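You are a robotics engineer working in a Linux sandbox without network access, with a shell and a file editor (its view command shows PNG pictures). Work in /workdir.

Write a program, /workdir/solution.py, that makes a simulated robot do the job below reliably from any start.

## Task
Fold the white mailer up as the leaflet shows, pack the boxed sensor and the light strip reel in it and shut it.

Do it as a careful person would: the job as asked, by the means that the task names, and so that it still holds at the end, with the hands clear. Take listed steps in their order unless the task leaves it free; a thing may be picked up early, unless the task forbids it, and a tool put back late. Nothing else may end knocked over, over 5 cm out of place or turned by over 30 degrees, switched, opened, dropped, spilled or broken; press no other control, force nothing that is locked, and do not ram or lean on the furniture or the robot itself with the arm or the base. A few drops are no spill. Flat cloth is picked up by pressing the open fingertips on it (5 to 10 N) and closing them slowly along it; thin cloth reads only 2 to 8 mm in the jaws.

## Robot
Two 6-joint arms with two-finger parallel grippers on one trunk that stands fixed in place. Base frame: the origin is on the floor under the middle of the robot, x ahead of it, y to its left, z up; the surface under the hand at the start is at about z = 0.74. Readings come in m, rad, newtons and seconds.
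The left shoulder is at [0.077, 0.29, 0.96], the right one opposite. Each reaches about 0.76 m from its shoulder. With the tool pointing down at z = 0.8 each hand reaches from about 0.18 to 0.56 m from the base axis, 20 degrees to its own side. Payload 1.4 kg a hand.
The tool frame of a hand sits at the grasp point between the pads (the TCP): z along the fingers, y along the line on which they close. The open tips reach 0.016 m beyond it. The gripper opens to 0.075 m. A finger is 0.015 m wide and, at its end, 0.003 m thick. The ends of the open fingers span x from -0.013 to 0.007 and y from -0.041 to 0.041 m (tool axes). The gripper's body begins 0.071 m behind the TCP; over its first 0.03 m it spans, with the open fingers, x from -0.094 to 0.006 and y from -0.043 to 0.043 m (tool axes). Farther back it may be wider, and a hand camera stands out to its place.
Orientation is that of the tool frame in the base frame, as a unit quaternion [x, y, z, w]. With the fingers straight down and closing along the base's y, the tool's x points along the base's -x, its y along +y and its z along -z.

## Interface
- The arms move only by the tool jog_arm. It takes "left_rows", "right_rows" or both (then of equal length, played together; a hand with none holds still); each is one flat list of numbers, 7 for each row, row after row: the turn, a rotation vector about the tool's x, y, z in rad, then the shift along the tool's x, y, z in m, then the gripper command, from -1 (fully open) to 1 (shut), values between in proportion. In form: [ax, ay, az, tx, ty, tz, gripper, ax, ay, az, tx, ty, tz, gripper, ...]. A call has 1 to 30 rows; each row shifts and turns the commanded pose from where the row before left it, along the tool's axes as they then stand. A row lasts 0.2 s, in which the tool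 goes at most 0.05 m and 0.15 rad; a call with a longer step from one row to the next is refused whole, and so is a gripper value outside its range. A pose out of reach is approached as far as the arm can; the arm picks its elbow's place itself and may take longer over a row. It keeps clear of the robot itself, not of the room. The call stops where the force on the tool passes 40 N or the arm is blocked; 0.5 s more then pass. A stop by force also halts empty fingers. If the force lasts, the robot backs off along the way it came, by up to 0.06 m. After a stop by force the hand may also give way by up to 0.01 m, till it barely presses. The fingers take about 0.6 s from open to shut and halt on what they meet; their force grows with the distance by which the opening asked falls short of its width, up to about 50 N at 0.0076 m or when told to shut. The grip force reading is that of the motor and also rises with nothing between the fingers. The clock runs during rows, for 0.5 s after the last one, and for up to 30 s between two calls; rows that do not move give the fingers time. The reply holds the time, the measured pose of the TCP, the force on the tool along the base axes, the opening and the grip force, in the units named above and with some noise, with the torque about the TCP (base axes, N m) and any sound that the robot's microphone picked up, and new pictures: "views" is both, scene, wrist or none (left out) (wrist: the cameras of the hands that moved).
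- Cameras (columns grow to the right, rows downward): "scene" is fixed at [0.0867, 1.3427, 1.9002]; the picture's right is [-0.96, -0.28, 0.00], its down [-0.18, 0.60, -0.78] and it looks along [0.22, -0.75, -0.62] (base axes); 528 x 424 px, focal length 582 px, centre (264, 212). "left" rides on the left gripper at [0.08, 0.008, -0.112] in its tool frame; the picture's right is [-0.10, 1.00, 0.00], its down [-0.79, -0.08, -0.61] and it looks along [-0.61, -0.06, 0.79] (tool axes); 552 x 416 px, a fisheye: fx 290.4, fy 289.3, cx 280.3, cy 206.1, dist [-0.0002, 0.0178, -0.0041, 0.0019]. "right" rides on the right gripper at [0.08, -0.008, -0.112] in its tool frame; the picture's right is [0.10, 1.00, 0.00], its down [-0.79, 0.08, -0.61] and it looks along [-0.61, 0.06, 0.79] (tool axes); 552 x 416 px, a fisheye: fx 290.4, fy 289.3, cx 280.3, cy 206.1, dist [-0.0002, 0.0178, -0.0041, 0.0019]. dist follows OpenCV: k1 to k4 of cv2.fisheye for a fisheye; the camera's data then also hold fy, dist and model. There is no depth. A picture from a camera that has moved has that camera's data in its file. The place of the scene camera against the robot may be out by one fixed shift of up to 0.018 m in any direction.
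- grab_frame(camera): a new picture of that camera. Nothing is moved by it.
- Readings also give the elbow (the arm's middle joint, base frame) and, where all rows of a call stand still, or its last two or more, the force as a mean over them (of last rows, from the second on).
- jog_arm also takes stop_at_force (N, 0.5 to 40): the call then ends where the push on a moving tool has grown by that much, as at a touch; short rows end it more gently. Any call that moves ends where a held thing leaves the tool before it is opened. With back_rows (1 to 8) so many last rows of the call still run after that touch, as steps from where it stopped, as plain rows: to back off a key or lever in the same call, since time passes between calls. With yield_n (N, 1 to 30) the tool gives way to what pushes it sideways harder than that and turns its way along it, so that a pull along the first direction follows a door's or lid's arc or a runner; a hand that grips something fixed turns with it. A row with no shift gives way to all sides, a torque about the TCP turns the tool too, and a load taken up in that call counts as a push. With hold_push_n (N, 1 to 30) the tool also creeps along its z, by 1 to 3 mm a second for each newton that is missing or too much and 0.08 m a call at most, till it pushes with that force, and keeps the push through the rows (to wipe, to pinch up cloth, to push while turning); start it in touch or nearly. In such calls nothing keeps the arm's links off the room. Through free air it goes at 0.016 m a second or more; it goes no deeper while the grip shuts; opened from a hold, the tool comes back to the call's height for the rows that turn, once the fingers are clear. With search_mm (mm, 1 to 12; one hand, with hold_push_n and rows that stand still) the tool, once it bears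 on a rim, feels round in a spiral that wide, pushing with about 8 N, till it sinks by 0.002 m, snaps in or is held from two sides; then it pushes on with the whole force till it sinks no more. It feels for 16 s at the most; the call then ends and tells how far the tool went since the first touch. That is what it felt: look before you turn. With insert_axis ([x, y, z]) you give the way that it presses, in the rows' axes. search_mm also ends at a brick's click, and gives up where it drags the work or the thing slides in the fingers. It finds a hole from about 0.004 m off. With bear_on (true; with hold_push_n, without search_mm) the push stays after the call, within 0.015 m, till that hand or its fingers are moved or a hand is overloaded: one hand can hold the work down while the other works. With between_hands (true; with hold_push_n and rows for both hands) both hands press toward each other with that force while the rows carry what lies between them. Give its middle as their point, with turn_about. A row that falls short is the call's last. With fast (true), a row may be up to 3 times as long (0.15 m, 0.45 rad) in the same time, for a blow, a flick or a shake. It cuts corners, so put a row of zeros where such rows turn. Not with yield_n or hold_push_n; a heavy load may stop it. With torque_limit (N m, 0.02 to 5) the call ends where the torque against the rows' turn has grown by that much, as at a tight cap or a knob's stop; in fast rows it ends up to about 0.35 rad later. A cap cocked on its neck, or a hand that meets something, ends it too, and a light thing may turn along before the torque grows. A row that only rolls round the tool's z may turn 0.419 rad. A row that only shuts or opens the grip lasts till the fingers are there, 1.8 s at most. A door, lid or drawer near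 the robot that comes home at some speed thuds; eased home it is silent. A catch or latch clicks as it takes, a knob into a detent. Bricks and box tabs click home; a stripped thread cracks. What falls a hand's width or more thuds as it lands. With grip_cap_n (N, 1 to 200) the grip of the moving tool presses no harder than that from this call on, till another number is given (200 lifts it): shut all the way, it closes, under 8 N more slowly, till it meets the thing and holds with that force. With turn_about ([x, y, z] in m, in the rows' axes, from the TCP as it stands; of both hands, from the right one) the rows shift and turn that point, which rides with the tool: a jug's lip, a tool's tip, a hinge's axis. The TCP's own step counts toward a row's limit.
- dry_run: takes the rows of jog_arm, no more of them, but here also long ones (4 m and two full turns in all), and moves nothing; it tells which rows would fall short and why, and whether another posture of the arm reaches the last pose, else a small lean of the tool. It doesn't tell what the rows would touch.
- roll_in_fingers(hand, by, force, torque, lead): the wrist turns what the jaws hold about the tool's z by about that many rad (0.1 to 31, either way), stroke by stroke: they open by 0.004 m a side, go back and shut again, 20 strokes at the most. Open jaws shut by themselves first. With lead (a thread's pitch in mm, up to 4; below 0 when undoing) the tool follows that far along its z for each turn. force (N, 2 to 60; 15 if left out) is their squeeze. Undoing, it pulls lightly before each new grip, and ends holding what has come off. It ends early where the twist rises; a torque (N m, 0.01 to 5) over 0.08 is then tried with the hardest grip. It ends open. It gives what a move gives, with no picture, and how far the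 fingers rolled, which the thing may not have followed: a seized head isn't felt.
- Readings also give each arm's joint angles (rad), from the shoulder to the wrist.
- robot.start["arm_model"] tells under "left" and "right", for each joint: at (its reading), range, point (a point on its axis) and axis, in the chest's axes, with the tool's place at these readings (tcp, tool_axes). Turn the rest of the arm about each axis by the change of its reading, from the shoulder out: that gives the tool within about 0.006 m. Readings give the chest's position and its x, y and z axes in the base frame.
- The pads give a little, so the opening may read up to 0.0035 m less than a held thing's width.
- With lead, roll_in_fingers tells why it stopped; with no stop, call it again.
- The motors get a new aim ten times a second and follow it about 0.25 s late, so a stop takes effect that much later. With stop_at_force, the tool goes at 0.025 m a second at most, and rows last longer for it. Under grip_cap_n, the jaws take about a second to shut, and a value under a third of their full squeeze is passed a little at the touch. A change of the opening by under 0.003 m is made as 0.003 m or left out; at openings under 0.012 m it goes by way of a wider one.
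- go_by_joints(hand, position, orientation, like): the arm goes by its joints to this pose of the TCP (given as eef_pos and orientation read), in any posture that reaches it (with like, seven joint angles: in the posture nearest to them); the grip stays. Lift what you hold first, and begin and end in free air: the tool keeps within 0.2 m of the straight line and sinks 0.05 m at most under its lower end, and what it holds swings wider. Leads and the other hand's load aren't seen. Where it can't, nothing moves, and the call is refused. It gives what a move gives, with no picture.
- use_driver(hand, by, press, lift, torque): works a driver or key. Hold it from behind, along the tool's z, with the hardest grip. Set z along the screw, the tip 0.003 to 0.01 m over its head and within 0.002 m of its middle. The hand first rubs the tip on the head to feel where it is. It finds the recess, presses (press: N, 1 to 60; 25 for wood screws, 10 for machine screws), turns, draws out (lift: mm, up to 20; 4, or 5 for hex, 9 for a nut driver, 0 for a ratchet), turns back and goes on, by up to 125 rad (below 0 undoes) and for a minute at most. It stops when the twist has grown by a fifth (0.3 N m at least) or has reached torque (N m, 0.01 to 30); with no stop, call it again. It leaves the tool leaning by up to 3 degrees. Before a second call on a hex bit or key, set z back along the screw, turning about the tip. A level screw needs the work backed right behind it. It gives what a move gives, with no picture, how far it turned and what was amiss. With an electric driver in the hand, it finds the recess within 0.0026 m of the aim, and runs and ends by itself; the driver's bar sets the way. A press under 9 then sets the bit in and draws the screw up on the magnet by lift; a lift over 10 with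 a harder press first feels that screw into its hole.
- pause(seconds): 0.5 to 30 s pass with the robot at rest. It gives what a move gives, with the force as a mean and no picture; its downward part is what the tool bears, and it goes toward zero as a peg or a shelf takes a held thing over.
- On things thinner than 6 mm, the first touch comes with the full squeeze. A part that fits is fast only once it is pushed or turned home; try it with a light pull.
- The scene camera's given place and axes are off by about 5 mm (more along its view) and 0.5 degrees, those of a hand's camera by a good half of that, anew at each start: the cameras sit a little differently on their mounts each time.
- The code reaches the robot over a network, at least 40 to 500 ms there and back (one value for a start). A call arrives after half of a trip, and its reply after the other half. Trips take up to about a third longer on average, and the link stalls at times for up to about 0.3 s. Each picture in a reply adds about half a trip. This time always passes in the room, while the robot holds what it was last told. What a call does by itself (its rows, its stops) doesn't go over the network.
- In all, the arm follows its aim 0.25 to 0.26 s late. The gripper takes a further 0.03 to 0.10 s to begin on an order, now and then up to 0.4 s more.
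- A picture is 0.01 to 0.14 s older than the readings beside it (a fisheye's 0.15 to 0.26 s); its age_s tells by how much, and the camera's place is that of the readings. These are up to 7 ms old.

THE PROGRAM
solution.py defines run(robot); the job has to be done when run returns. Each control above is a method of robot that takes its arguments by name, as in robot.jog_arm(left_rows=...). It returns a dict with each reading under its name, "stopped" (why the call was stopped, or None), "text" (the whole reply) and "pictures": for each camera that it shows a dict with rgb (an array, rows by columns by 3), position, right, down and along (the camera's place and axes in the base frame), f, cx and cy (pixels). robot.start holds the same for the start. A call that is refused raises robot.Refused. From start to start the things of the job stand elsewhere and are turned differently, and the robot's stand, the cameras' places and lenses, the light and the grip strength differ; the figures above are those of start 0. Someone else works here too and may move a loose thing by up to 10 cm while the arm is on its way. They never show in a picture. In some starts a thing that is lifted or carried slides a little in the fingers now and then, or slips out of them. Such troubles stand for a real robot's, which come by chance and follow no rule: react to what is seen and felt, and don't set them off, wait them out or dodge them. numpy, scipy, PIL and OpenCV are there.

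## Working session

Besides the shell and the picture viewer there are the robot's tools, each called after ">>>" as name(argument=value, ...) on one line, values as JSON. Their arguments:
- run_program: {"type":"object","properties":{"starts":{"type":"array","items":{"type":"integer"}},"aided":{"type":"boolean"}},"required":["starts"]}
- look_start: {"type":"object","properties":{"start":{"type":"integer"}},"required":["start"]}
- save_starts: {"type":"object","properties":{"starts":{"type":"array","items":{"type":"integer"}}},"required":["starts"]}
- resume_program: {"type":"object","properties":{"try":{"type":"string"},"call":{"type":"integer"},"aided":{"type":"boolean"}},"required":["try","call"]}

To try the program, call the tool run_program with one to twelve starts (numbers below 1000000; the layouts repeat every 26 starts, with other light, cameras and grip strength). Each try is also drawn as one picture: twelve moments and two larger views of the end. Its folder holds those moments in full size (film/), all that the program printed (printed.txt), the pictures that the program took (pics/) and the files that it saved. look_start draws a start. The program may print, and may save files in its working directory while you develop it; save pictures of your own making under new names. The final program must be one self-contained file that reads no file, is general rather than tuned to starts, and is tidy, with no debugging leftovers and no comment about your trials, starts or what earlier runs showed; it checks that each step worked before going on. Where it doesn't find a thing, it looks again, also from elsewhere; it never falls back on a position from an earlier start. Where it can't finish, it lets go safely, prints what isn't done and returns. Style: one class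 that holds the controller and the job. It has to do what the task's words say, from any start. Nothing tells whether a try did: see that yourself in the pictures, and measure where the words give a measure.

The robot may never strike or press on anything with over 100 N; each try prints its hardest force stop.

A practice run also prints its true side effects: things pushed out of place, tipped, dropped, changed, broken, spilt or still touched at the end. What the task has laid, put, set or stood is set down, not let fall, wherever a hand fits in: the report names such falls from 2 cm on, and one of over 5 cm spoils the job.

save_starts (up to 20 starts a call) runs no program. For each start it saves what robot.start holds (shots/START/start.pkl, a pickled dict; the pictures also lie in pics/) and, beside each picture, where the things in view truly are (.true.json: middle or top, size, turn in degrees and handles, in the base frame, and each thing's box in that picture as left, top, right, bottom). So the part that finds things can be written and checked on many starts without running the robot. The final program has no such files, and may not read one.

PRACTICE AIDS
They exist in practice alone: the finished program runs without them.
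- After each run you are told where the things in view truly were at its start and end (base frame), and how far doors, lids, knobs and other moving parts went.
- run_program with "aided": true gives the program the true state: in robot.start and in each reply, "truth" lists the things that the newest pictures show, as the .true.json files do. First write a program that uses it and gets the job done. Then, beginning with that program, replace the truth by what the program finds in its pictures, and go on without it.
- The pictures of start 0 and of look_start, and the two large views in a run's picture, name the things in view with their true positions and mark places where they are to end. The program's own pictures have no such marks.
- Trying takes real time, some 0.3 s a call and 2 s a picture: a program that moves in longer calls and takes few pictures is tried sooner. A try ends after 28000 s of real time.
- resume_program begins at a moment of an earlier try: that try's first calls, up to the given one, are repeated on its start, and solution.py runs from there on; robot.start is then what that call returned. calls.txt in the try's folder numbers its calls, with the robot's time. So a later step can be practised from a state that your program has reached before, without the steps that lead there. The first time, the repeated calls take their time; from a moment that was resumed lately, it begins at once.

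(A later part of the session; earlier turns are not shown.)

```bash
cd /workdir; cat src/a_head.py
```

```text
"""Folds the white mailer, packs the boxed sensor and the light strip reel, and shuts it.

Lengths are in mm, forces in N. A hand is named by its side: +1 left, -1 right.
The mailer frame sits on the table under the middle of the mailer's floor, with x toward the lid.
"""
import re

import cv2
import numpy as np
from scipy.spatial.transform import Rotation

HAND = {1: "left", -1: "right"}
TABLE = 740.0
X, Y, Z = np.eye(3)

# Arm: joint ranges, joint stiffness (N mm / rad), link lengths, and the lag of a joint moving down / up.
LIMITS = np.array([[-2.583, 3.019], [-1.536, 2.059], [0.035, 3.054], [-1.536, 1.536], [0.035, 3.107], [-2.059, 2.059]])
STIFFNESS = np.array([80e3, 80e3, 80e3, 10e3, 10e3, 10e3])
UPPER_ARM, FOREARM, FOREARM_BEND = 264.0, np.hypot(245, 60), np.arctan2(60, 245)
LAG = np.array([[-6, -16, -22, -15, -13, -12], [6, 22, 10, 15, 13, 12]]) / 1000
BACKLASH = np.array([2, 1, 0.6, 3, 3, 4.5]) / 1000
TIP = np.array([1.0, 0.0, 16.0])

# Blank: panel -> (parent, point on its crease, direction from the crease to its free edge, outline).
# An outline starts and ends on the crease. Panels come in pairs where the name has a side.
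CARD = 3.0
MIDDLE_PANELS = {
    "floor": (None, (0, 0), (1, 0), [(-56.5, 0), (-56.5, 93.2), (56.5, 93.2), (56.5, 0)]),
    "front": ("floor", (-56.5, 0), (-1, 0), [(-56.5, 0), (-56.5, 90), (-119, 90), (-119, 10.5), (-113.5, 9), (-108.5, 0)]),
    "back": ("floor", (56.5, 0), (1, 0), [(56.5, 0), (56.5, 90), (119.8, 90), (119.8, 0)]),
    "lid": ("back", (119.8, 0), (1, 0), [(119.8, 0), (119.8, 82), (229.5, 82), (229.5, 0)]),
    "tuck": ("lid", (229.5, 0), (1, 0), [(229.5, 0), (229.5, 77.5), (268, 77.5), (277, 75), (284, 68.5), (286.5, 59.5), (286.5, 0)]),
}
SIDE_PANELS = {
    "front ear": ("front", (0, 90), [(-59.5, 90), (-59.5, 138), (-62, 141.5), (-101, 141.5), (-114.5, 118), (-117.5, 90)]),
    "back ear": ("back", (0, 90), [(59.5, 90), (59.5, 138), (62, 141.5), (101, 141.5), (114.5, 118), (117.5, 90)]),
    "outer": ("floor", (0, 93.2), [(-57.5, 93.2), (-57.5, 156.2), (57.5, 156.2), (57.5, 93.2)]),
    "top": ("outer", (0, 156.2), [(-53.5, 156.2), (-53.5, 163.1), (53.5, 163.1), (53.5, 156.2)]),
    "inner": ("top", (0, 163.1), [(-53.2, 163.1), (-50.5, 223.5), (-41, 223.5), (-40, 225.5), (-20, 225.5), (-19, 223.5),
                                  (19, 223.5), (20, 225.5), (40, 225.5), (41, 223.5), (50.5, 223.5), (53.2, 163.1)]),
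    "wing": ("lid", (0, 82), [(121.5, 82), (127, 100), (137, 114), (150, 126), (168, 136), (205, 136), (221, 82)]),
}

# Places on the flat blank, well inside its outline, by which it can be slid.
GRIPS = [(x, s * y, 0) for s in HAND for x, y in [(0, 190), (0, 130), (0, 45), (-88, 110), (-88, 50), (88, 110), (88, 45), (180, 100), (180, 40), (255, 45)]]

# What is packed: height, width across the jaws, reach from its middle, and the y of its place in the mailer.
ITEMS = {"sensor": dict(height=19, width=50, radius=47, slot=34), "reel": dict(height=17, width=56, radius=28, slot=-34)}
CARRY_TILT = 32


def turn(vector):
    """Rotation matrix of a rotation vector."""
    return Rotation.from_rotvec(vector).as_matrix()


def rotvec(matrix):
    return Rotation.from_matrix(matrix).as_rotvec()


def about(axis, degrees):
    return turn(np.asarray(axis, float) * np.radians(degrees))


def unit(v):
    return v / np.maximum(np.linalg.norm(v, axis=-1, keepdims=True), 1e-9)


def tool(heading, tilt=0.0, lean=0.0):
    """Tool axes: down, then tilted to point along its heading, then with its body leant toward +y."""
    return about(X, -lean) @ about(Z, heading) @ about(Y, -tilt) @ np.diag([-1.0, 1.0, -1.0])


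def lowest_edge(axes):
    """The point of the fingertips that meets a level surface first, in the tool frame."""
    return TIP - 6 * X * np.sign(axes[2, 0]) * (abs(axes[2, 0]) > 0.05)


def forward(s, q):
    """TCP, tool axes, and a point on and the direction of each joint axis."""
    points = np.array([[60, 0, 960], [80, 0, 960], [80, 0, 1224], [325, 0, 1284], [325, 0, 1210], [325, 0, 1170]]) + 300.0 * s * Y
    axes = np.array([-s * Z, Y, Y, Y, s * X, s * Z])
    turns = turn(axes * (q - np.pi / 2 * np.array([0, 0, 1, 1, 1, 0]))[:, None])
    rot, shift = np.eye(3), np.zeros(3)
    for i, step in enumerate(turns):
        point = points[i].copy()
        points[i], axes[i] = rot @ point + shift, rot @ axes[i]
        shift, rot = rot @ (point - step @ point) + shift, rot @ step
    return rot @ [281, 300 * s, 1043.7] + shift, rot @ np.diag([-1.0, 1.0, -1.0]), points, axes


def inverse(s, tcp, axes):
    """Joint angles for a tool pose, and their least distance from a limit (below 0: out of reach)."""
    wrist = tcp - 166.3 * axes[:, 2] - 44 * axes[:, 0] - [60, 300 * s, 960]
    azimuth = np.arctan2(wrist[1], wrist[0])
    local = turn(-azimuth * Z) @ axes
    side = np.arcsin(np.clip(local[1, 2], -1, 1))
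    pitch = np.arctan2(-local[0, 2], -local[2, 2])
    out, up = np.hypot(wrist[0], wrist[1]) - 20 + 74.1 * np.sin(pitch), wrist[2] + 74.1 * np.cos(pitch)
    cosine = (out ** 2 + up ** 2 - UPPER_ARM ** 2 - FOREARM ** 2) / (2 * UPPER_ARM * FOREARM)
    elbow = np.arccos(np.clip(cosine, -1, 1))
    shoulder = np.arctan2(out, up) - np.arctan2(FOREARM * np.sin(elbow), UPPER_ARM + FOREARM * np.cos(elbow))
    rest = (turn(pitch * Y) @ turn(side * X)).T @ local
    q = np.array([-s * azimuth, shoulder, elbow + FOREARM_BEND, pitch + np.pi - shoulder - elbow - FOREARM_BEND,
                  np.pi / 2 + s * side, s * np.arctan2(-rest[1, 0], -rest[0, 0])])
    return q, min((q - LIMITS[:, 0]).min(), (LIMITS[:, 1] - q).min(), elbow - 0.2 if cosine < 1 else 0.8 - cosine)


def hand_parts(gap):
    """Corners of the convex parts of a hand in the tool frame: two fingers, body, camera and wrist."""
    def block(xs, ys, zs):
        return np.array([(x, y, z) for x in xs for y in ys for z in zs], float)

    parts = []
    for side in (1, -1):
        near = [(16, -5, 3), (0, -13, 4.5), (-16, -30, 9.5)]
        far = [(-16, -30, 9.5), (-55, -94, 29)]
        for sections in (near, far):
            parts.append(np.vstack([block((x, 7), (side * gap / 2, side * (gap / 2 + t)), (z,)) for z, x, t in sections]))
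    return parts + [block((-94, 7), (-55, 55), (-55, -105)), block((0, 105), (-22, 22), (-105, -145)),
                    block((-80, -8), (-38, 38), (-105, -205))]


def build_blank():
    """Names, parents, creases and outlines of all panels, parents first."""
    panels = {}
    for name, (parent, point, outward, half) in MIDDLE_PANELS.items():
        outline = [p for p in half if p[1]] + [p for p in half[-1:] if name == "front"] + [(x, -y) for x, y in half[::-1] if y]
        panels[name] = (parent, point, outward, outline)
    for s in HAND:
        for name, (parent, point, outline) in SIDE_PANELS.items():
            parent = (parent, s) if parent in SIDE_PANELS else parent
            panels[name, s] = (parent, (0, s * point[1]), (0, s), [(x, s * y) for x, y in outline])
    names = list(panels)
    parents = [names.index(p[0]) if p[0] else -1 for p in panels.values()]
    pivots = np.array([[*p[1], 0] for p in panels.values()], float)
    axes = np.cross([[*p[2], 0] for p in panels.values()], Z)
    return names, parents, pivots, axes, [np.array(p[3], float) for p in panels.values()]


PANELS, PARENT, PIVOT, CREASE, OUTLINE = build_blank()


def draw_blank():
    """Picture of the flat blank at 1 px/mm around pixel (300, 300) that holds each panel's index, or -1."""
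    labels = np.full((600, 600), -1, np.int16)
    for k, outline in enumerate(OUTLINE):
        cv2.fillPoly(labels, [np.round((outline[:, ::-1] + 300) * 16).astype(np.int32)], k, shift=4)
    return labels


LABELS = draw_blank()


def sample_edges(step=5.0):
    """Points along all panel edges of the flat blank: place, outward normal, panel, and whether the edge is cut."""
    rows = []
    for k, outline in enumerate(OUTLINE):
        sense = np.sign(cv2.contourArea(outline.astype(np.float32), oriented=True))
        for a, b in zip(outline, np.roll(outline, -1, axis=0)):
            length = np.linalg.norm(b - a)
            normal = sense * np.array([b[1] - a[1], a[0] - b[0]]) / length
            count = int(length / step)
            for p in a + (b - a) * (np.arange(count)[:, None] + 0.5) / max(count, 1):
                beyond = LABELS[tuple(np.round(p + 2 * normal + 300).astype(int))]
                joined = beyond >= 0 and (PARENT[k] == beyond or PARENT[beyond] == k)
                rows.append([*p, 0, *normal, 0, k, not joined])
    rows = np.array(rows)
    return rows[:, :3], rows[:, 3:6], rows[:, 6].astype(int), rows[:, 7] > 0


EDGE_POINT, EDGE_NORMAL, EDGE_PANEL, EDGE_CUT = sample_edges()
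MOVED_BY = np.eye(len(PANELS), dtype=bool)
for _k, _parent in enumerate(PARENT[1:], 1):
    MOVED_BY[_k] |= MOVED_BY[_parent]

# Layout of the estimated state. It starts with the mailer's x, y; then comes one angle for each panel (the floor's
# is the mailer's heading); then for each arm the joint offsets, their share that holds only near the last posture,
# the sag of the joints under gravity, the shift and turn of the arm's stand and of its camera, and the lens's errors.
ANGLE = {name: 2 + k for k, name in enumerate(PANELS)}
POSE = [0, 1, 2]
OFFSET, WOBBLE, SAG, STAND, MOUNT = (np.arange(6) + 6 * i for i in range(5))
JOINTS, LENS = np.arange(24), np.arange(30, 33)
ARM_SPREAD = np.r_[[0.015] * 3, [0.035] * 3, [0.002] * 3, [0.004] * 3, 1e-6, 2e-5, 2e-5, 4e-5, 4e-5, 1e-6,
                   2, 2, 3, 0.006, 0.015, 0.003, [3.5] * 3, [0.005] * 3, 0.006, 1, 2]
ARM = {s: 2 + len(PANELS) + len(ARM_SPREAD) * i for i, s in enumerate(HAND)}
STATE_SIZE = 2 + len(PANELS) + 2 * len(ARM_SPREAD)


def place_panels(state):
    """Rotation and shift that take each panel from the flat blank to the base frame."""
    steps = turn(CREASE * state[2:2 + len(PANELS), None])
    rots, shifts = [turn(state[2] * Z)], [np.array([state[0], state[1], TABLE + CARD / 2])]
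    for k, parent in enumerate(PARENT[1:], 1):
        rots.append(rots[parent] @ steps[k])
        shifts.append(shifts[parent] + rots[parent] @ (PIVOT[k] - steps[k] @ PIVOT[k]))
    return np.array(rots), np.array(shifts)


def nearest_card(rots, shifts, eye, points):
    """For rays from the eye through the points: where they first meet card (1 is at the point, inf nowhere)."""
    origin = np.einsum("kji,kj->ki", rots, eye - shifts)[:, None]
    ray = (points - eye) @ rots
    along = -origin[..., 2] / np.where(abs(ray[..., 2]) < 1e-6, 1e-6, ray[..., 2])
    at = np.clip(origin[..., :2] + along[..., None] * ray[..., :2] + 300.5, 0, 599).astype(int)
    hit = (LABELS[at[..., 0], at[..., 1]] == np.arange(len(PANELS))[:, None]) & (along > 0)
    return np.where(hit, along, np.inf).min(0)


def project(lens, eye, axes, points):
    """Pixels of base frame points in a fisheye picture."""
    local = (points - eye) @ axes
    radius = np.hypot(local[..., 0], local[..., 1]) + 1e-9
    angle = np.arctan2(radius, local[..., 2])
    scale = angle * np.polyval([*lens["dist"][::-1], 1], np.minimum(angle, 1.4) ** 2) / radius
    return local[..., :2] * scale[..., None] * lens["focus"] + lens["centre"]


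def pick(image, pixels):
    """Interpolated values of an image at a two-dimensional array of pixels."""
    return cv2.remap(image, pixels.astype(np.float32), None, cv2.INTER_LINEAR, borderMode=cv2.BORDER_REPLICATE)
```

```bash
cd /workdir; cat src/b_core.py
```

```text
class Unfinished(Exception):
    """A step of the job could not be done."""


class MailerJob:
    def __init__(self, robot):
        self.robot = robot
        self.reading = robot.start
        self.state = np.zeros(STATE_SIZE)
        self.state[:2] = 420, 0
        self.cov = np.diag(np.r_[300, 300, 3, np.full(len(PANELS) - 1, 0.003), ARM_SPREAD, ARM_SPREAD] ** 2)
        self.last_posture = {s: np.zeros(6) for s in HAND}
        self.white = {s: None for s in HAND}
        self.table_edge = 280.0
        self.items = {}
        self.command = {s: self.read_pose(s) for s in HAND}
        self.aim = dict(self.command)
        self.lag = {s: LAG.copy() for s in HAND}
        self.rising = {s: np.zeros(6, int) for s in HAND}
        self.load = {s: np.zeros(3) for s in HAND}
        self.point = {s: TIP for s in HAND}
        self.jaws = {s: 75.0 for s in HAND}
        self.cap = {s: 200 for s in HAND}
        self.strayed = set()
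        self.touched = False

    # ---------------------------------------------------------------- where things are

    def read_pose(self, s):
        return (np.array(self.reading[HAND[s] + "_eef_pos"]) * 1000,
                Rotation.from_quat(self.reading[HAND[s] + "_orientation"]).as_matrix())

    def read_joints(self, s):
        return inverse(s, *self.read_pose(s))[0]

    def gap(self, s):
        return self.reading[HAND[s] + "_finger_gap"] * 1000

    def nearness(self, s, q):
        """How much of what was learnt at the last posture still holds at this one."""
        return np.exp(-np.linalg.norm(q - self.last_posture[s]) / 0.6)

    def error_basis(self, s, q):
        """Change of the true joint angles with the first entries of the arm's state."""
        tcp, axes, points, joints = forward(s, q)
        levers = np.cross(joints, tcp + axes @ [-30, 0, -110] - points)[:, 2]
        motion = np.r_[np.cross(joints, [400, 0, TABLE] - points).T / 300, joints.T]
        stand = np.linalg.solve(motion.T @ motion + 1e-3 * np.eye(6), motion.T) / [300, 300, 300, 1, 1, 1]
        return np.c_[np.eye(6), self.nearness(s, q) * np.eye(6), np.diag(levers), stand]

    def joint_error(self, s, q, rising, state):
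        """True less read joint angles."""
        return self.error_basis(s, q) @ state[ARM[s] + JOINTS] - BACKLASH * (2 * rising - 1)

    def arrive(self, s, q):
        """Carries the share of the joint errors that depends on the posture over to a new one."""
        keep, local = 0.9 * self.nearness(s, q), ARM[s] + WOBBLE
        self.state[local] *= keep
        self.cov[local, :] *= keep
        self.cov[:, local] *= keep
        self.doubt(local, ARM_SPREAD[WOBBLE] * np.sqrt(1 - keep ** 2))
        self.last_posture[s] = q

    def learn(self, rows, misses, noise):
        """Kalman update with measurements that depend on the state by these rows."""
        gain = self.cov @ rows.T @ np.linalg.inv(rows @ self.cov @ rows.T + noise ** 2 * np.eye(len(rows)))
        self.state += gain @ misses
        self.cov = self.cov - gain @ rows @ self.cov

    def true_arm(self, s):
        q = self.read_joints(s)
        return forward(s, q + self.joint_error(s, q, self.rising[s], self.state))

    def frame(self):
        """Origin and axes of the mailer frame."""
        return np.array([self.state[0], self.state[1], TABLE]), turn(self.state[2] * Z)

    def where(self, s):
        """The hand's working point in the mailer frame."""
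        tcp, axes = self.true_arm(s)[:2]
        origin, heading = self.frame()
        return (tcp + axes @ self.point[s] - origin) @ heading

    def angle(self, panel):
        return np.degrees(self.state[ANGLE[panel]])

    def doubt(self, indices, spread):
        """Makes parts of the state less certain."""
        self.cov[indices, indices] += np.square(spread)

    def forget(self, indices, values, spread):
        """Starts parts of the state afresh."""
        self.state[indices] = values
        self.cov[indices, :] = self.cov[:, indices] = 0
        self.doubt(indices, spread)

    # ---------------------------------------------------------------- seeing

    def take_view(self, s):
        """A picture of a hand's camera, split into white, green and brown, with the arm's posture."""
        picture = self.robot.grab_frame(camera=HAND[s])["pictures"][HAND[s]]
        return self.make_view(s, picture)

    def make_view(self, s, picture):
        rgb = picture["rgb"].astype(np.float32)
        tcp, axes = self.read_pose(s)
        left, _, right = np.linalg.svd(np.c_[picture["right"], picture["down"], picture["along"]])
        q = self.read_joints(s)
        view = dict(s=s, picture=picture, q=q, rising=self.rising[s].copy(), gap=self.gap(s),
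                    eye=(np.array(picture["position"]) * 1000 - tcp) @ axes, axes=axes.T @ left @ right)
        lens, eye, camera = self.camera(view, self.state)[:3]
        hidden = np.zeros(rgb.shape[:2], np.uint8)
        for hand in HAND:
            tcp, axes = self.true_arm(hand)[:2]
            for part in hand_parts(self.gap(hand))[:5 if hand == s else None]:
                corners = part @ axes.T + tcp
                if ((corners - eye) @ camera[:, 2]).max() > 20:
                    outline = project(lens, eye, camera, (corners[:, None] + corners).reshape(-1, 3) / 2)
                    cv2.fillConvexPoly(hidden, cv2.convexHull(np.round(outline).astype(np.int32)), 1)
        hidden = cv2.dilate(hidden, np.ones((15, 15), np.uint8))
        hidden[:3] = hidden[-3:] = hidden[:, :3] = hidden[:, -3:] = 1
        smooth = cv2.GaussianBlur(rgb, (0, 0), 1.5)
        table = (smooth[..., 1] > 1.25 * smooth[..., 0]) & (smooth[..., 1] > 0.98 * smooth[..., 2]) & (hidden == 0)
        if self.white[s] is None:
            bright = smooth.min(2) > 0.75 * np.percentile(smooth.min(2), 99)
            self.white[s] = unit(np.median(smooth[bright], axis=0))
        green = np.median(smooth[table], axis=0) if table.sum() > 500 else 160 * self.white[s] * [0.68, 1.04, 0.9]
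        level = green[1] / self.white[s][1]
        colours = np.array([self.white[s] * 2 * level, green, self.white[s] * level * [1.5, 1.15, 0.75]])
        mix = cv2.GaussianBlur((rgb @ np.linalg.inv(colours)).astype(np.float32), (0, 0), 0.8)
        view.update(rgb=smooth / (self.white[s] * 2 * level), hidden=hidden.astype(np.float32),
                    white=mix[..., 0].copy(), green=mix[..., 1].copy(), brown=mix[..., 2].copy())
        return view

    def camera(self, view, state):
        """Lens, place and axes of a view's camera, the tool's axes and place, and the arm's joint axes."""
        s, picture = view["s"], view["picture"]
        tcp, axes, points, joints = forward(s, view["q"] + self.joint_error(s, view["q"], view["rising"], state))
        mount, optics = state[ARM[s] + MOUNT], state[ARM[s] + LENS]
        lens = dict(dist=picture["dist"], focus=np.array([picture["f"], picture["fy"]]) * (1 + optics[0]),
                    centre=[picture["cx"], picture["cy"]] + optics[1:])
        return lens, tcp + axes @ (view["eye"] + mount[:3]), axes @ turn(mount[3:]) @ view["axes"], axes, tcp, points, joints

    def expected_edges(self, view, state):
        """The mailer's outline against the table and its visible brown cut edges, as the state has them."""
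        lens, eye, camera = self.camera(view, state)[:3]
        rots, shifts = place_panels(state)
        own = rots[EDGE_PANEL]
        points = np.einsum("nij,nj->ni", own, EDGE_POINT) + shifts[EDGE_PANEL]
        outward, face = np.einsum("nij,nj->ni", own, EDGE_NORMAL), own[:, :, 2]
        along, sight = np.cross(face, outward), unit(points - eye)
        across = unit(np.cross(along, sight))
        across *= np.where((across * outward).sum(1) < 0, -1, 1)[:, None]
        border = points + across * CARD / 2 * np.where(EDGE_CUT, abs((across * face).sum(1)), 1)[:, None]
        seen = nearest_card(rots, shifts, eye, points) > 1 - 4 / np.linalg.norm(points - eye, axis=1)
        seen &= abs((along * sight).sum(1)) < 0.93
        free = np.isinf(nearest_card(rots, shifts, eye, np.vstack([border + 2 * across, border + 5 * across])))
        outline = seen & free.reshape(2, -1).all(0) & (sight[:, 2] < -0.15)
        rim = seen & EDGE_CUT & ((outward * sight).sum(1) < -0.3)
        rim &= nearest_card(rots, shifts, eye, points + 4 * outward) > 1 - 4 / np.linalg.norm(points - eye, axis=1)
        index = np.r_[np.flatnonzero(outline), np.flatnonzero(rim)]
        points = np.vstack([border[outline], points[rim]])
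        pixels, ahead, aside = project(lens, eye, camera, points + np.array([0 * points, along[index], across[index]]))
        tangent = unit(ahead - pixels)
        normal = tangent[:, ::-1] * [1, -1]
        scale = ((aside - pixels) * normal).sum(1)
        keep = pick(view["hidden"], pixels[None])[0] < 0.5 if len(index) else np.zeros(0, bool)
        edges = dict(point=points, pixel=pixels, tangent=tangent, normal=normal * np.sign(scale)[:, None], scale=abs(scale),
                     across=across[index], panel=EDGE_PANEL[index], rim=np.arange(len(index)) >= outline.sum())
        return {key: value[keep] for key, value in edges.items()}

    @staticmethod
    def edge_response(view, edges, reach):
        """How much the picture looks like each edge, at half pixel steps across it."""
        steps = np.arange(-2 * reach - 10, 2 * reach + 11) / 2
        pixels = edges["pixel"][:, None] + steps[:, None] * edges["normal"][:, None]
        along = [pixels + k * edges["tangent"][:, None] for k in (-2, 0, 2)]
        green, brown, white = (sum(pick(view[key], p) for p in along) / 3 for key in ("green", "brown", "white"))
        card = white + 0.7 * brown

        def at(profile, *shifts):
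            return sum(profile[:, 10 + k:profile.shape[1] - 10 + k] for k in shifts) / len(shifts)

        table = at(green, 7, 10) / np.maximum(at(green, 7, 10) + at(card, 7, 10), 0.15)
        shaded = (at(card, -3, -5) - at(card, 3, 5)) / (np.maximum(at(card, -4), at(card, -9)) + 0.1).clip(0.25)
        step = np.maximum(at(green, 3, 5) - at(green, -3, -5), 0.6 * shaded * np.clip(4 * table - 2, 0, 1))
        ridge = at(brown, -2, 0, 2) - np.maximum(at(brown, -10), at(brown, 10))
        response = np.where(edges["rim"][:, None], 1.5 * ridge, step)
        return steps[10:-10], response * (pick(view["hidden"], pixels)[:, 10:-10] < 0.5)

    def edge_jacobian(self, view, state, points, normals, push, panels=None):
        """Change with the state of where points show, along pixel normals; push is its gradient with respect to each point."""
        lens, eye, camera, axes, _, joint_points, joints = self.camera(view, state)
        rows, arm = np.zeros((len(points), STATE_SIZE)), ARM[view["s"]]
        moment = np.cross(points, push)

        def swing(pivots, directions):
            return moment @ directions.T + push @ np.cross(pivots, directions).T

        rows[:, arm + MOUNT] = -np.c_[push @ axes, swing(np.tile(eye, (3, 1)), axes.T)]
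        rows[:, arm + LENS] = np.c_[((project(lens, eye, camera, points) - lens["centre"]) * normals).sum(1), normals]
        if panels is not None:
            rots, shifts = place_panels(state)
            creases = np.einsum("kij,kj->ki", rots, CREASE)
            creases[0] = Z
            rows[:, :2] = push[:, :2]
            rows[:, 2:2 + len(PANELS)] = swing(np.einsum("kij,kj->ki", rots, PIVOT) + shifts, creases) * MOVED_BY[panels]
            rows[:, arm + JOINTS] = -swing(joint_points, joints) @ self.error_basis(view["s"], view["q"])
        return rows

    def fit(self, view, start, reaches=(14, 9, 6, 4, 3)):
        """Fits the state to a view. Gives the state, its covariance, and the edges with whether each was found."""
        state, cov = start.copy(), self.cov
        scale = np.sqrt(np.diag(self.cov))
        prior = np.linalg.inv(self.cov / np.outer(scale, scale))
        for reach in reaches:
            edges = self.expected_edges(view, state)
            edges["found"] = np.zeros(len(edges["rim"]), bool)
            if len(edges["rim"]) < 10:
                break
            steps, response = self.edge_response(view, edges, reach)
            best = np.clip((response * (1 - 0.4 * (steps / reach) ** 2)).argmax(1), 1, len(steps) - 2)
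            before, peak, after = (response[np.arange(len(best)), best + k] for k in (-1, 0, 1))
            offset = steps[best] + np.clip(0.25 * (before - after) / np.minimum(before - 2 * peak + after, -1e-6), -0.5, 0.5)
            valid = (peak > 0.25) & (abs(offset) < reach - 0.4)
            rows = scale * self.edge_jacobian(view, state, edges["point"], edges["normal"],
                                              edges["across"] * edges["scale"][:, None], edges["panel"])
            noise = np.hypot(1.0, 0.8 * edges["scale"]) * max(1, reach / 4)
            miss = offset
            for tolerance in (reach / 2, reach / 3, reach / 4):
                weight = valid / (1 + (miss / max(tolerance, 0.8)) ** 2) / noise ** 2
                information = prior + rows.T @ (rows * weight[:, None])
                change = np.linalg.solve(information, rows.T @ (weight * offset) + prior @ ((self.state - state) / scale))
                miss = offset - rows @ change
            state += change * scale
            cov = np.linalg.inv(information) * np.outer(scale, scale)
            edges["found"] = valid & (abs(miss) < np.maximum(1.3, 0.9 * edges["scale"]))
        return state, cov, edges

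    def match(self, view, state, panel=None):
        """Evidence for a state: the edges of a panel (and all it carries) that show, less some for those that don't."""
        edges = self.expected_edges(view, state)
        own = MOVED_BY[edges["panel"], PANELS.index(panel or "floor")]
        if not own.any():
            return 0.0
        edges = {key: value[own] for key, value in edges.items()}
        return float((np.clip(self.edge_response(view, edges, 3)[1].max(1) / 0.5, 0, 1) - 0.4).sum())

    def likely_shifts(self, view, reach=40):
        """The changes of the mailer's pose by which most edges fall on something like them, best first."""
        edges = self.expected_edges(view, self.state)
        if len(edges["rim"]) < 10:
            return []
        rows = self.edge_jacobian(view, self.state, edges["point"], edges["normal"], edges["across"] * edges["scale"][:, None], edges["panel"])
        response = cv2.dilate(np.clip(self.edge_response(view, edges, reach)[1] / 0.5, 0, 1).astype(np.float32), np.ones((1, 9)))
        shifts = np.mgrid[-30:31:3, -30:31:3, -0.18:0.19:0.03].reshape(3, -1).T
        offsets = np.clip(np.round(2 * (shifts @ rows[:, POSE].T + reach)), 0, 4 * reach).astype(int)
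        score = response[np.arange(len(rows)), offsets].mean(1) - 0.0015 * np.linalg.norm(shifts * [1, 1, 150], axis=1)
        best = shifts[score.argmax()]
        return [best, shifts[np.where(np.linalg.norm((shifts - best) * [1, 1, 150], axis=1) > 12, score, -1).argmax()]]

    def calibrate_camera(self, views):
        """Finds the open fingertips in some views of one hand, which ties its camera to the tool."""
        view = views[0]
        for side in (1, -1):
            lens, eye, camera, axes, tcp = self.camera(view, self.state)[:5]
            tip = tcp + axes @ [7, side * (view["gap"] / 2 + 1.5), 15]
            pixel = project(lens, eye, camera, tip)
            grid = pixel + np.stack(np.meshgrid(*[np.arange(-22, 22, 0.25)] * 2), -1)
            patches = []
            for each in views:
                white, green = pick(each["white"], grid), pick(each["green"], grid)
                dark = np.percentile(white[green < 0.25], 10) if (green < 0.25).any() else 0.3
                light = max(np.percentile(white, 97), 0.8)
                patches.append(green * light / (light - dark) + (white - dark) / (light - dark))
            labels = cv2.connectedComponents((np.median(patches, axis=0) < 0.5).astype(np.uint8))[1]
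            rooted = labels[-1][labels[-1] > 0]
            if not len(rooted):
                return False
            finger = grid[labels == np.bincount(rooted).argmax()]
            end = finger[finger[:, 1] < finger[:, 1].min() + 3]
            if np.ptp(end[:, 0]) > 12 or end[:, 1].min() < pixel[1] - 21:
                return False
            push = (project(lens, eye, camera, tip + np.eye(3)) - pixel).T
            self.learn(self.edge_jacobian(view, self.state, np.array([tip, tip]), np.eye(2), push), end.mean(0) - pixel, 0.5)
        return True

    def table_map(self, view, image, height=0.0, pitch=4.0):
        """An image of a view laid onto the table, rows along x from 0 and columns along y from -700; 0 where unseen."""
        xs, ys = np.meshgrid(np.arange(0, 1000, pitch), np.arange(-700, 700, pitch), indexing="ij")
        pixels = project(*self.camera(view, self.state)[:3], np.stack([xs, ys, 0 * xs + TABLE + height], -1))
        return pick(image.astype(np.float32), pixels) * (pick(view["hidden"], pixels) < 0.5)

    def search_mailer(self, view):
        """Poses at which the card that lies flat fits the picture best, best first."""
        card = (view["white"] > 0.45) & (abs(view["green"]) < 0.35)
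        evidence = self.table_map(view, card * 1.0 - (view["green"] > 0.45))
        inside = cv2.resize(cv2.copyMakeBorder((LABELS >= 0).astype(np.float32), 42, 42, 42, 42, 0), None,
                            fx=0.25, fy=0.25, interpolation=cv2.INTER_AREA)
        shape = inside - 1.5 * (cv2.dilate(inside, np.ones((11, 11), np.uint8)) - inside)
        found = []
        for heading in range(-180, 180, 4):
            score = cv2.filter2D(evidence, -1, cv2.warpAffine(shape, cv2.getRotationMatrix2D((85, 85), heading, 1), (171, 171)),
                                 borderType=cv2.BORDER_CONSTANT)
            row, column = np.unravel_index(score.argmax(), score.shape)
            found.append((score.max(), 4.0 * row, 4.0 * column - 700, np.radians(heading)))
        peaks = [f for i, f in enumerate(found) if f[0] >= max(found[i - 1][0], found[(i + 1) % len(found)][0])]
        return [np.array(f[1:]) for f in sorted(peaks, reverse=True)[:3]]

    # ---------------------------------------------------------------- moving

    def plan(self, s, places, axes=None, force=None, jaws=None, stride=35.0, swing=0.11):
        """Rows that take the hand's working point through places of the mailer frame.

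        axes, force (that the hand exerts) and jaws are given once or for each place, and change evenly on the way.
        The joints' lag and their give under the force are added to the command.
        """
        places = np.reshape(places, (-1, 3)).astype(float)
        origin, heading = self.frame()
        tcp0, axes0 = self.aim[s]
        count = len(places)
        all_axes = np.broadcast_to(axes0 if axes is None else heading @ axes, (count, 3, 3))
        forces = np.broadcast_to(self.load[s] if force is None else np.asarray(force, float) @ heading.T, (count, 3))
        gaps = np.broadcast_to(self.jaws[s] if jaws is None else jaws, (count,))
        if self.load[s].any() or forces.any():
            self.touched = True
            last = inverse(s, tcp0, axes0)[0]
        else:
            last = inverse(s, *self.true_arm(s)[:2])[0]
        rows, place0 = [], tcp0 + axes0 @ self.point[s]
        for place1, axes1, force1, gap1 in zip(origin + places @ heading.T, all_axes, forces, gaps):
            twist = rotvec(axes0.T @ axes1)
            steps = int(max(1, np.ceil(np.linalg.norm(place1 - place0) / stride), np.ceil(np.linalg.norm(twist) / swing)))
            for part in np.arange(1, steps + 1) / steps:
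                place, tool_axes = place0 + part * (place1 - place0), axes0 @ turn(part * twist)
                self.aim[s] = place - tool_axes @ self.point[s], tool_axes
                q = inverse(s, *self.aim[s])[0]
                moved = abs(q - last) > 0.001
                self.rising[s], last = np.where(moved, q > last, self.rising[s]), np.where(moved, q, last)
                points, joints = forward(s, q)[2:]
                give = np.cross(joints, place - points) @ (self.load[s] + part * (force1 - self.load[s])) / STIFFNESS
                command = q - self.joint_error(s, q, self.rising[s], self.state) + self.lag[s][self.rising[s], range(6)] + give
                rows.append(self.order(s, command, self.jaws[s] + part * (gap1 - self.jaws[s])))
            place0, axes0, self.load[s], self.jaws[s] = place1, axes1, force1.copy(), float(gap1)
        return rows

    def order(self, s, q, gap):
        q = np.clip(q, LIMITS[:, 0] + 0.005, LIMITS[:, 1] - 0.005)
        q[2] = max(q[2], FOREARM_BEND + 0.1)
        return (*forward(s, q)[:2], gap)

    def play(self, orders, rest=1, **options):
        """Takes one or both hands through their commanded poses, then rests. Tells whether they ran to the end.

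        A stop puts the commands of both hands back to where they are, so the way is taken up again from there.
        """
        count = max(len(own) for own in orders.values()) + rest
        last = {s: orders[s][-1] if orders.get(s) else (*self.command[s], self.jaws[s]) for s in HAND}
        hands, steps = list(orders), [{s: (orders.get(s, [])[k:] or [last[s]])[0] for s in HAND} for k in range(count)]
        stops = 0
        while steps:
            rows, done = {s: [] for s in hands}, []
            while steps and len(done) < 25:
                moves = {s: (steps[0][s][0] - self.command[s][0], rotvec(self.command[s][1].T @ steps[0][s][1])) for s in hands}
                parts = int(max(max(np.linalg.norm(shift) / 49, np.linalg.norm(twist) / 0.148) for shift, twist in moves.values())) + 1
                for s, (shift, twist) in moves.items():
                    rows[s] += [*twist / parts, *shift @ self.command[s][1] / parts / 1000, 1 - steps[0][s][2] / 37.5]
                    self.command[s] = self.command[s][0] + shift / parts, self.command[s][1] @ turn(twist / parts)
                done.append(steps.pop(0) if parts == 1 else None)
            self.reading = self.robot.jog_arm(**{HAND[s] + "_rows": [float(v) for v in rows[s]] for s in hands}, **options)
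            self.strayed |= {s for s in hands if HAND[s] + " hand out of reach" in self.reading["text"]}
            if self.reading["stopped"]:
                self.strayed = set()
                self.command, stops = {s: self.read_pose(s) for s in HAND}, stops + 1
                if "left the tool" not in self.reading["stopped"] or stops > 3:
                    self.aim, self.load = {s: self.true_arm(s)[:2] for s in HAND}, {s: np.zeros(3) for s in HAND}
                    return False
                row = int(re.search(r"row (\d+)", self.reading["stopped"] + " row 1").group(1))
                hands, steps = list(HAND), [step for step in done[row - 1:] if step] + steps or [last]
        return True

    def resync(self, s):
        """After rows that fell short, makes the robot's commanded pose known again. The hand must be in free air."""
        if s in self.strayed:
            tcp, axes = self.read_pose(s)
            self.reading = self.robot.go_by_joints(hand=HAND[s], position=(tcp / 1000).tolist(),
                                                   orientation=Rotation.from_matrix(axes).as_quat().tolist())
            self.command[s], self.strayed = (tcp, axes), self.strayed - {s}

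    def move(self, s, places, axes=None, force=None, jaws=None, stride=35.0, swing=0.11, rest=1):
        return self.play({s: self.plan(s, places, axes, force, jaws, stride, swing)}, rest)

    def settle(self, s, place, axes=None, jaws=None, tolerance=1.2, stride=35.0):
        """Moves through free air, then learns the joints' lag from what is missing until the hand is there."""
        for _ in range(4):
            before = self.read_joints(s)
            self.move(s, place, axes, (0, 0, 0), jaws, stride, rest=2)
            place, axes = np.reshape(place, (-1, 3))[-1], None
            q = self.read_joints(s)
            lag = inverse(s, *self.command[s])[0] - q
            missing = inverse(s, *self.aim[s])[0] - q - self.joint_error(s, q, self.rising[s], self.state)
            for j, up in enumerate(self.rising[s]):
                sign = 2 * up - 1
                if (q[j] - before[j]) * sign > 0.0015:
                    self.lag[s][up, j] += 0.7 * np.clip(lag[j] - self.lag[s][up, j], -0.015, 0.015)
                elif missing[j] * sign > 0.002:
                    self.lag[s][up, j] += 0.002 * sign
            self.lag[s] = np.clip(self.lag[s], LAG - 0.022, LAG + 0.022)
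            if np.linalg.norm(self.where(s) - place) < tolerance:
                break

    def set_jaws(self, s, gap, cap=200, rest=3):
        self.jaws[s], self.cap[s] = float(gap), cap
        self.play({s: []}, rest, grip_cap_n=cap)

    def compliance(self, s):
        """How far (mm/N) the working point gives way, in the mailer frame."""
        tcp, axes, points, joints = self.true_arm(s)
        levers = np.cross(joints, tcp + axes @ self.point[s] - points) @ self.frame()[1]
        return levers.T @ (levers / STIFFNESS[:, None])

    def make_up(self, s, place, extra):
        """The extra force with which the next move makes up for what the working point is short of a place."""
        extra = extra + 0.7 * np.linalg.solve(self.compliance(s) + 0.3 * np.eye(3), place - self.where(s))
        return extra * min(1, 9 / max(np.linalg.norm(extra), 1e-6))

    def follow(self, s, places, axes, forces, jaws=None, finger=0, stride=12.0, insist=0):
        """Takes the working point through places against a load, and insists some more times on the last one."""
        count, extra = len(places), np.zeros(3)
        steps = list(zip(places, np.broadcast_to(axes, (count, 3, 3)), np.broadcast_to(forces, (count, 3)),
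                         np.broadcast_to(self.jaws[s] if jaws is None else jaws, count)))
        for k, (place, own, force, gap) in enumerate(steps + steps[-1:] * insist):
            if k >= count and np.linalg.norm((place - self.where(s))[:2]) < 2:
                break
            if finger:
                self.point[s] = TIP + finger * gap / 2 * Y
            self.move(s, place, own, force + extra, gap, stride, rest=0)
            self.note("follow", place, place - self.where(s), force + extra, trace=s)
            extra = self.make_up(s, place, extra)

    def on_card(self, panel, point, angles={}):
        """Place in the mailer frame of a point given on the flat blank, and the panel's axes (z: its inner face)."""
        state = self.state.copy()
        state[POSE] = 0
        for name, degrees in angles.items():
            state[ANGLE[name]] = np.radians(degrees)
        rot, shift = (each[PANELS.index(panel)] for each in place_panels(state))
        return rot @ point + shift - TABLE * Z, rot
```

```bash
cd /workdir; cat src/c_job.py
```

```text
    # ---------------------------------------------------------------- looking after the mailer

    def seek_angle(self, view, panel, span):
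        """Tries a panel at all angles of a span and takes the one that shows best. Tells whether any does."""
        angles, state, scores = np.radians(np.arange(span[0], span[1] + 1, 2.5)), self.state.copy(), []
        for state[ANGLE[panel]] in angles:
            scores.append(self.match(view, state, panel))
        if max(scores) > 3:
            self.forget([ANGLE[panel]], angles[np.argmax(scores)], 0.08)
        return max(scores) > 3

    def refit(self, view):
        """Fits the state to a view, from where it is and from the likely shifts. Tells whether enough edges were found."""
        state, cov, best = self.state.copy(), self.cov.copy(), None
        for shift in [np.zeros(3)] + self.likely_shifts(view):
            self.state, self.cov = state.copy(), cov.copy()
            if shift.any():
                if best and np.linalg.norm((best[1][POSE] - state[POSE] - shift) * [1, 1, 150]) < 7:
                    break
                self.state[POSE] += shift
                self.doubt(POSE, [6, 6, 0.05])
            fitted, spread, edges = self.fit(view, self.state, (8, 5, 4, 3) if shift.any() else (14, 9, 6, 4, 3))
            score = edges["found"].sum() - 0.3 * (~edges["found"]).sum() - 8 * shift.any()
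            if best is None or score > best[0]:
                best = score, fitted, spread, edges
        found, outline = best[3]["found"], ~best[3]["rim"]
        self.seen = best[3]
        good = found.sum() >= 35 and found[outline].sum() > 0.55 * outline.sum()
        self.state, self.cov = best[1:3] if good else (state, cov)
        return good

    def look(self, s, spans={}):
        """Updates the estimate from a hand's picture. The angles of some panels are sought over spans of degrees.

        Tells whether the mailer and those panels were seen.
        """
        view = self.take_view(s)
        self.arrive(s, view["q"])
        if self.touched:
            self.doubt(POSE, [4, 4, 0.04])
            bent = 3 + np.flatnonzero(abs(self.state[3:2 + len(PANELS)]) > 0.05)
            self.doubt(bent, 0.015)
        good = self.refit(view)
        if spans:
            shown = [self.seek_angle(view, panel, span) for panel, span in spans.items()]
            good = self.refit(view) and all(shown)
        self.touched &= not good
        return good

    def find_blank(self, view):
        """Seeks the flat blank anywhere in a view."""
        before, best = (self.state.copy(), self.cov.copy()), None
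        self.arrive(view["s"], view["q"])
        for pose in self.search_mailer(view):
            self.forget(POSE, pose, [50, 50, 0.2])
            state, cov, edges = self.fit(view, self.state, (20, 14, 9, 6, 4, 3))
            found = edges["found"][~edges["rim"]]
            if found.sum() > 120 and found.mean() > 0.75 and (best is None or found.mean() > best[0]):
                best = found.mean(), state, cov
        self.state, self.cov = best[1:] if best else before
        return best is not None

    def in_base(self, place, axes):
        """A place and tool axes of the base frame (height over the table) in the mailer frame."""
        origin, heading = self.frame()
        return (np.add(place, [0, 0, TABLE]) - origin) @ heading, heading.T @ axes

    def survey(self):
        """Looks over the table from several postures, which finds the blank and calibrates the arms."""
        postures = [((310, 170, 300), 0, 12), ((380, 130, 250), -50, 5), ((330, 330, 300), 25, 10), ((330, 170, 300), -10, 25)]
        views = {s: [] for s in HAND}
        for (x, y, z), heading, tilt in postures:
            self.play({s: self.plan(s, *self.in_base((x, s * y, z), tool(s * heading, tilt))) for s in HAND}, rest=2)
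            for s in HAND:
                views[s].append(self.take_view(s))
        for s in HAND:
            self.calibrate_camera(views[s])
        found = False
        for pair in zip(*views.values()):
            for view in pair:
                if not found:
                    found = self.find_blank(view)
                    continue
                self.arrive(view["s"], view["q"])
                state, cov, edges = self.fit(view, self.state, (30, 20, 14, 9, 6, 4, 3))
                if edges["found"].sum() > 60 and edges["found"][~edges["rim"]].mean() > 0.75:
                    self.state, self.cov = state, cov
        return found

    def margin(self, s, place, axes, point=TIP):
        """How far (rad) the arm is from a limit with a point of the hand at a place of the mailer frame."""
        origin, heading = self.frame()
        return inverse(s, origin + heading @ (place - axes @ point), heading @ axes)[1]

    def park(self, s):
        """Rows that take a hand up and out to its side."""
        self.point[s] = TIP
        place, axes = self.in_base((300, s * 330, 220), tool(0, 10))
        here = self.where(s)
        return self.plan(s, [(*here[:2], max(here[2], 110)), place], [self.frame()[1].T @ self.aim[s][1], axes], (0, 0, 0))

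    def bear_down(self, s, x, y, axes, force, share=0.5):
        """Presses with both open fingertips and rocks the hand until the one on the tool's +y side bears its share."""
        self.move(s, (x, y, 2), stride=4, rest=0)
        self.move(s, (x, y, 2), force=-15 * Z, rest=1)
        rocker = unit(np.cross(axes[:, 1], Z))
        for _ in range(4):
            torque = np.array(self.reading[HAND[s] + "_wrist_torque"]) * 1000 @ self.frame()[1] @ rocker
            excess = torque / (15 * self.jaws[s]) + 0.5 - share
            if abs(excess) < 0.2:
                break
            axes = about(rocker, 3 * np.clip(excess, -0.6, 0.6)) @ axes
            self.move(s, (x, y, 2), axes, rest=0)
        self.move(s, (x, y, 2), force=-force * Z, rest=0)
        return axes

    def press(self, s, x, y, axes, force, gap=75.0):
        """Holds flat card down with both open fingertips. Gives the tool axes at which they bear evenly."""
        self.point[s] = lowest_edge(axes)
        self.settle(s, [(x, y, 40), (x, y, 10)], axes, gap, tolerance=1.5)
        return self.bear_down(s, x, y, axes, force)

    def pin(self, s, x, y, axes, force):
        """Holds flat card down with the shut fingertips."""
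        self.point[s] = lowest_edge(axes)
        self.settle(s, [(x, y, 45), (x, y, 10)], axes, 0, tolerance=1.5)
        self.move(s, (x, y, 2), stride=4, rest=0)
        self.move(s, [(x, y, 2)] * 3, force=np.outer([0.2, 0.6, 1], -force * Z), rest=0)

    def felt(self, s):
        """The force on a hand, in the mailer frame."""
        return np.array(self.reading[HAND[s] + "_force"]) @ self.frame()[1]

    def land(self, s, place):
        """Sets the working point down on a level surface, and learns from the touch how high the hand truly is."""
        self.move(s, [place] * 2, force=[0 * Z, -7 * Z], stride=4)
        self.arrive(s, self.read_joints(s))
        tcp, axes, points, joints = self.true_arm(s)
        row = np.zeros((1, STATE_SIZE))
        row[0, ARM[s] + JOINTS] = np.cross(joints, tcp + axes @ self.point[s] - points)[:, 2] @ self.error_basis(s, self.last_posture[s])
        miss = place[2] - self.where(s)[2] - 0.1 * self.felt(s)[2]
        self.note("land", miss, self.felt(s), np.sqrt(row @ self.cov @ row.T).item())
        if self.felt(s)[2] > 3 and abs(miss) < 8:
            self.learn(row, [miss], 0.6)
        return place[2] - self.where(s)[2] - 0.1 * self.felt(s)[2]

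    def let_go(self, s, rise=30):
        here = self.where(s)
        self.move(s, [here, here + 6 * Z, here + rise * Z], force=(0, 0, 0), rest=0)

    def drag(self, goal):
        """Slides the flat blank toward a pose (x, y, heading) of the base frame under a fingertip of each hand."""
        origin, heading = self.frame()
        swing = np.degrees((goal[2] - self.state[2] + np.pi) % (2 * np.pi) - np.pi)
        shift = np.array([goal[0] - origin[0], goal[1] - origin[1], 0]) @ heading
        axes = {s: heading.T @ tool(-s * 10, 8, s * 6) for s in HAND}

        def route(grip, share, count=4):
            return np.array([shift * part + about(Z, swing * part) @ grip + 3 * Z for part in np.linspace(0, share, count)])

        def room(s, path):
            reach = min(self.margin(s, place + lift * Z, axes[s]) for place in path for lift in (-25, 60))
            return min(reach - 0.1, ((origin + path @ heading.T)[:, 0].min() - max(self.table_edge + 15, 310)) / 200)

        best = -np.inf, None, None
        for share in (1, 0.6, 0.35, 0.15):
            routes = [route(grip, share) for grip in GRIPS]
            rooms = {s: [room(s, path) for path in routes] for s in HAND}
            for i, j in np.ndindex(len(GRIPS), len(GRIPS)):
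                apart = ((routes[i] - routes[j]) @ heading[1]).min()
                merit = min(rooms[1][i], rooms[-1][j], (apart - 160) / 600)
                best = max(best, (merit + share * (merit > 0), share, {1: GRIPS[i], -1: GRIPS[j]}), key=lambda option: option[0])
        _, share, grips = best
        self.note("drag", *best[:2], *grips.values())
        paths = {s: route(grips[s], share, int(share * (np.linalg.norm(shift) + 160 * abs(np.radians(swing))) / 18) + 2) for s in HAND}
        self.point = {s: lowest_edge(axes[s]) for s in HAND}
        self.play({s: self.plan(s, [paths[s][0] + z * Z for z in (60, 9)], axes[s], jaws=0) for s in HAND})
        self.play({s: self.plan(s, [paths[s][0]] * 3, force=np.outer([0, -3, -9], Z), stride=4) for s in HAND}, rest=0)
        first, extra = {s: self.where(s) for s in HAND}, {s: 4.5 * unit(paths[s][1] - paths[s][0]) for s in HAND}
        beyond = {s: 5 * unit(paths[s][-1] - paths[s][-2]) for s in HAND}
        for k in [*range(1, len(paths[1])), *[-1] * 6]:
            ahead = {s: paths[s][k] + first[s] - paths[s][0] + beyond[s] * (k < 0) for s in HAND}
            if k < 0 and max((ahead[s] - self.where(s)) @ unit(beyond[s]) for s in HAND) < 2:
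                break
            self.play({s: self.plan(s, ahead[s], force=extra[s] - 9 * Z, stride=9) for s in HAND}, rest=0)
            extra = {s: self.make_up(s, ahead[s], extra[s]) for s in HAND}
        last = {s: self.where(s) for s in HAND}
        self.play({s: self.plan(s, [last[s] + z * Z for z in (0, 8, 70)], force=(0, 0, 0)) for s in HAND}, rest=2)
        last = {s: last[s] - 1.4 * beyond[s] for s in HAND}
        before, after = (complex(*(each[1] - each[-1])[:2]) for each in (first, last))
        turned = np.angle(after / before)
        moved = (last[1] + last[-1] - turn(turned * Z) @ (first[1] + first[-1])) / 2
        self.forget(POSE, [*(origin + heading @ moved)[:2], self.state[2] + turned], [10, 10, 0.08])
        self.note("expected", self.state[:2], np.degrees(self.state[2]))

    def seed(self, s, edge, outward, level, gap=75.0, lift=45, clear=4.0, cap=8.5):
        """Starts a fold: one fingertip presses inside the crease, the other pinches the free edge and lifts it."""
        edge, outward = np.array([*edge, 0.0]), np.array([*outward, 0.0])
        hinge, across = np.cross(outward, Z), np.sign(level[:, 1] @ outward) * Y
        self.point[s] = lowest_edge(level) + across * gap / 2
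        edge = edge + clear * outward
        self.settle(s, edge + 35 * Z, about(hinge, -3) @ level, gap, tolerance=2)
        self.look(s)
        self.settle(s, edge + 8 * Z, tolerance=1.2)
        self.move(s, [edge] * 2, force=[0 * Z, -6 * Z], stride=4, rest=0)
        roll = -3.0
        for _ in range(8):
            self.move(s, edge, about(hinge, roll) @ level, -25 * Z, stride=4, rest=0)
            share = 0.5 - np.array(self.reading[HAND[s] + "_wrist_torque"]) * 1000 @ self.frame()[1] @ hinge / (25 * gap)
            self.note("share", roll, share, self.where(s), self.felt(s), trace=s)
            if 0.62 < share < 0.9:
                break
            roll += np.clip(3.5 * (0.76 - share), -1.2, 1.8)
        self.set_jaws(s, gap - 24, cap, 5)
        self.point[s] = lowest_edge(level) - across * self.gap(s) / 2
        place = self.where(s) * [1, 1, 0] + 2 * Z
        self.note("gap", self.gap(s), place)
        self.move(s, [place] * 3, [about(hinge, part) @ level for part in (roll + 2, 28, lift)], np.outer([-30, -30, -23], Z), swing=0.07)
        self.note("gap", self.gap(s), self.where(s), self.felt(s), peek=s)
        self.set_jaws(s, 75, rest=2)
        self.move(s, [place + 4 * Z, place + 45 * Z], [about(hinge, lift) @ level, about(hinge, 10) @ level], (0, 0, 0))
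```

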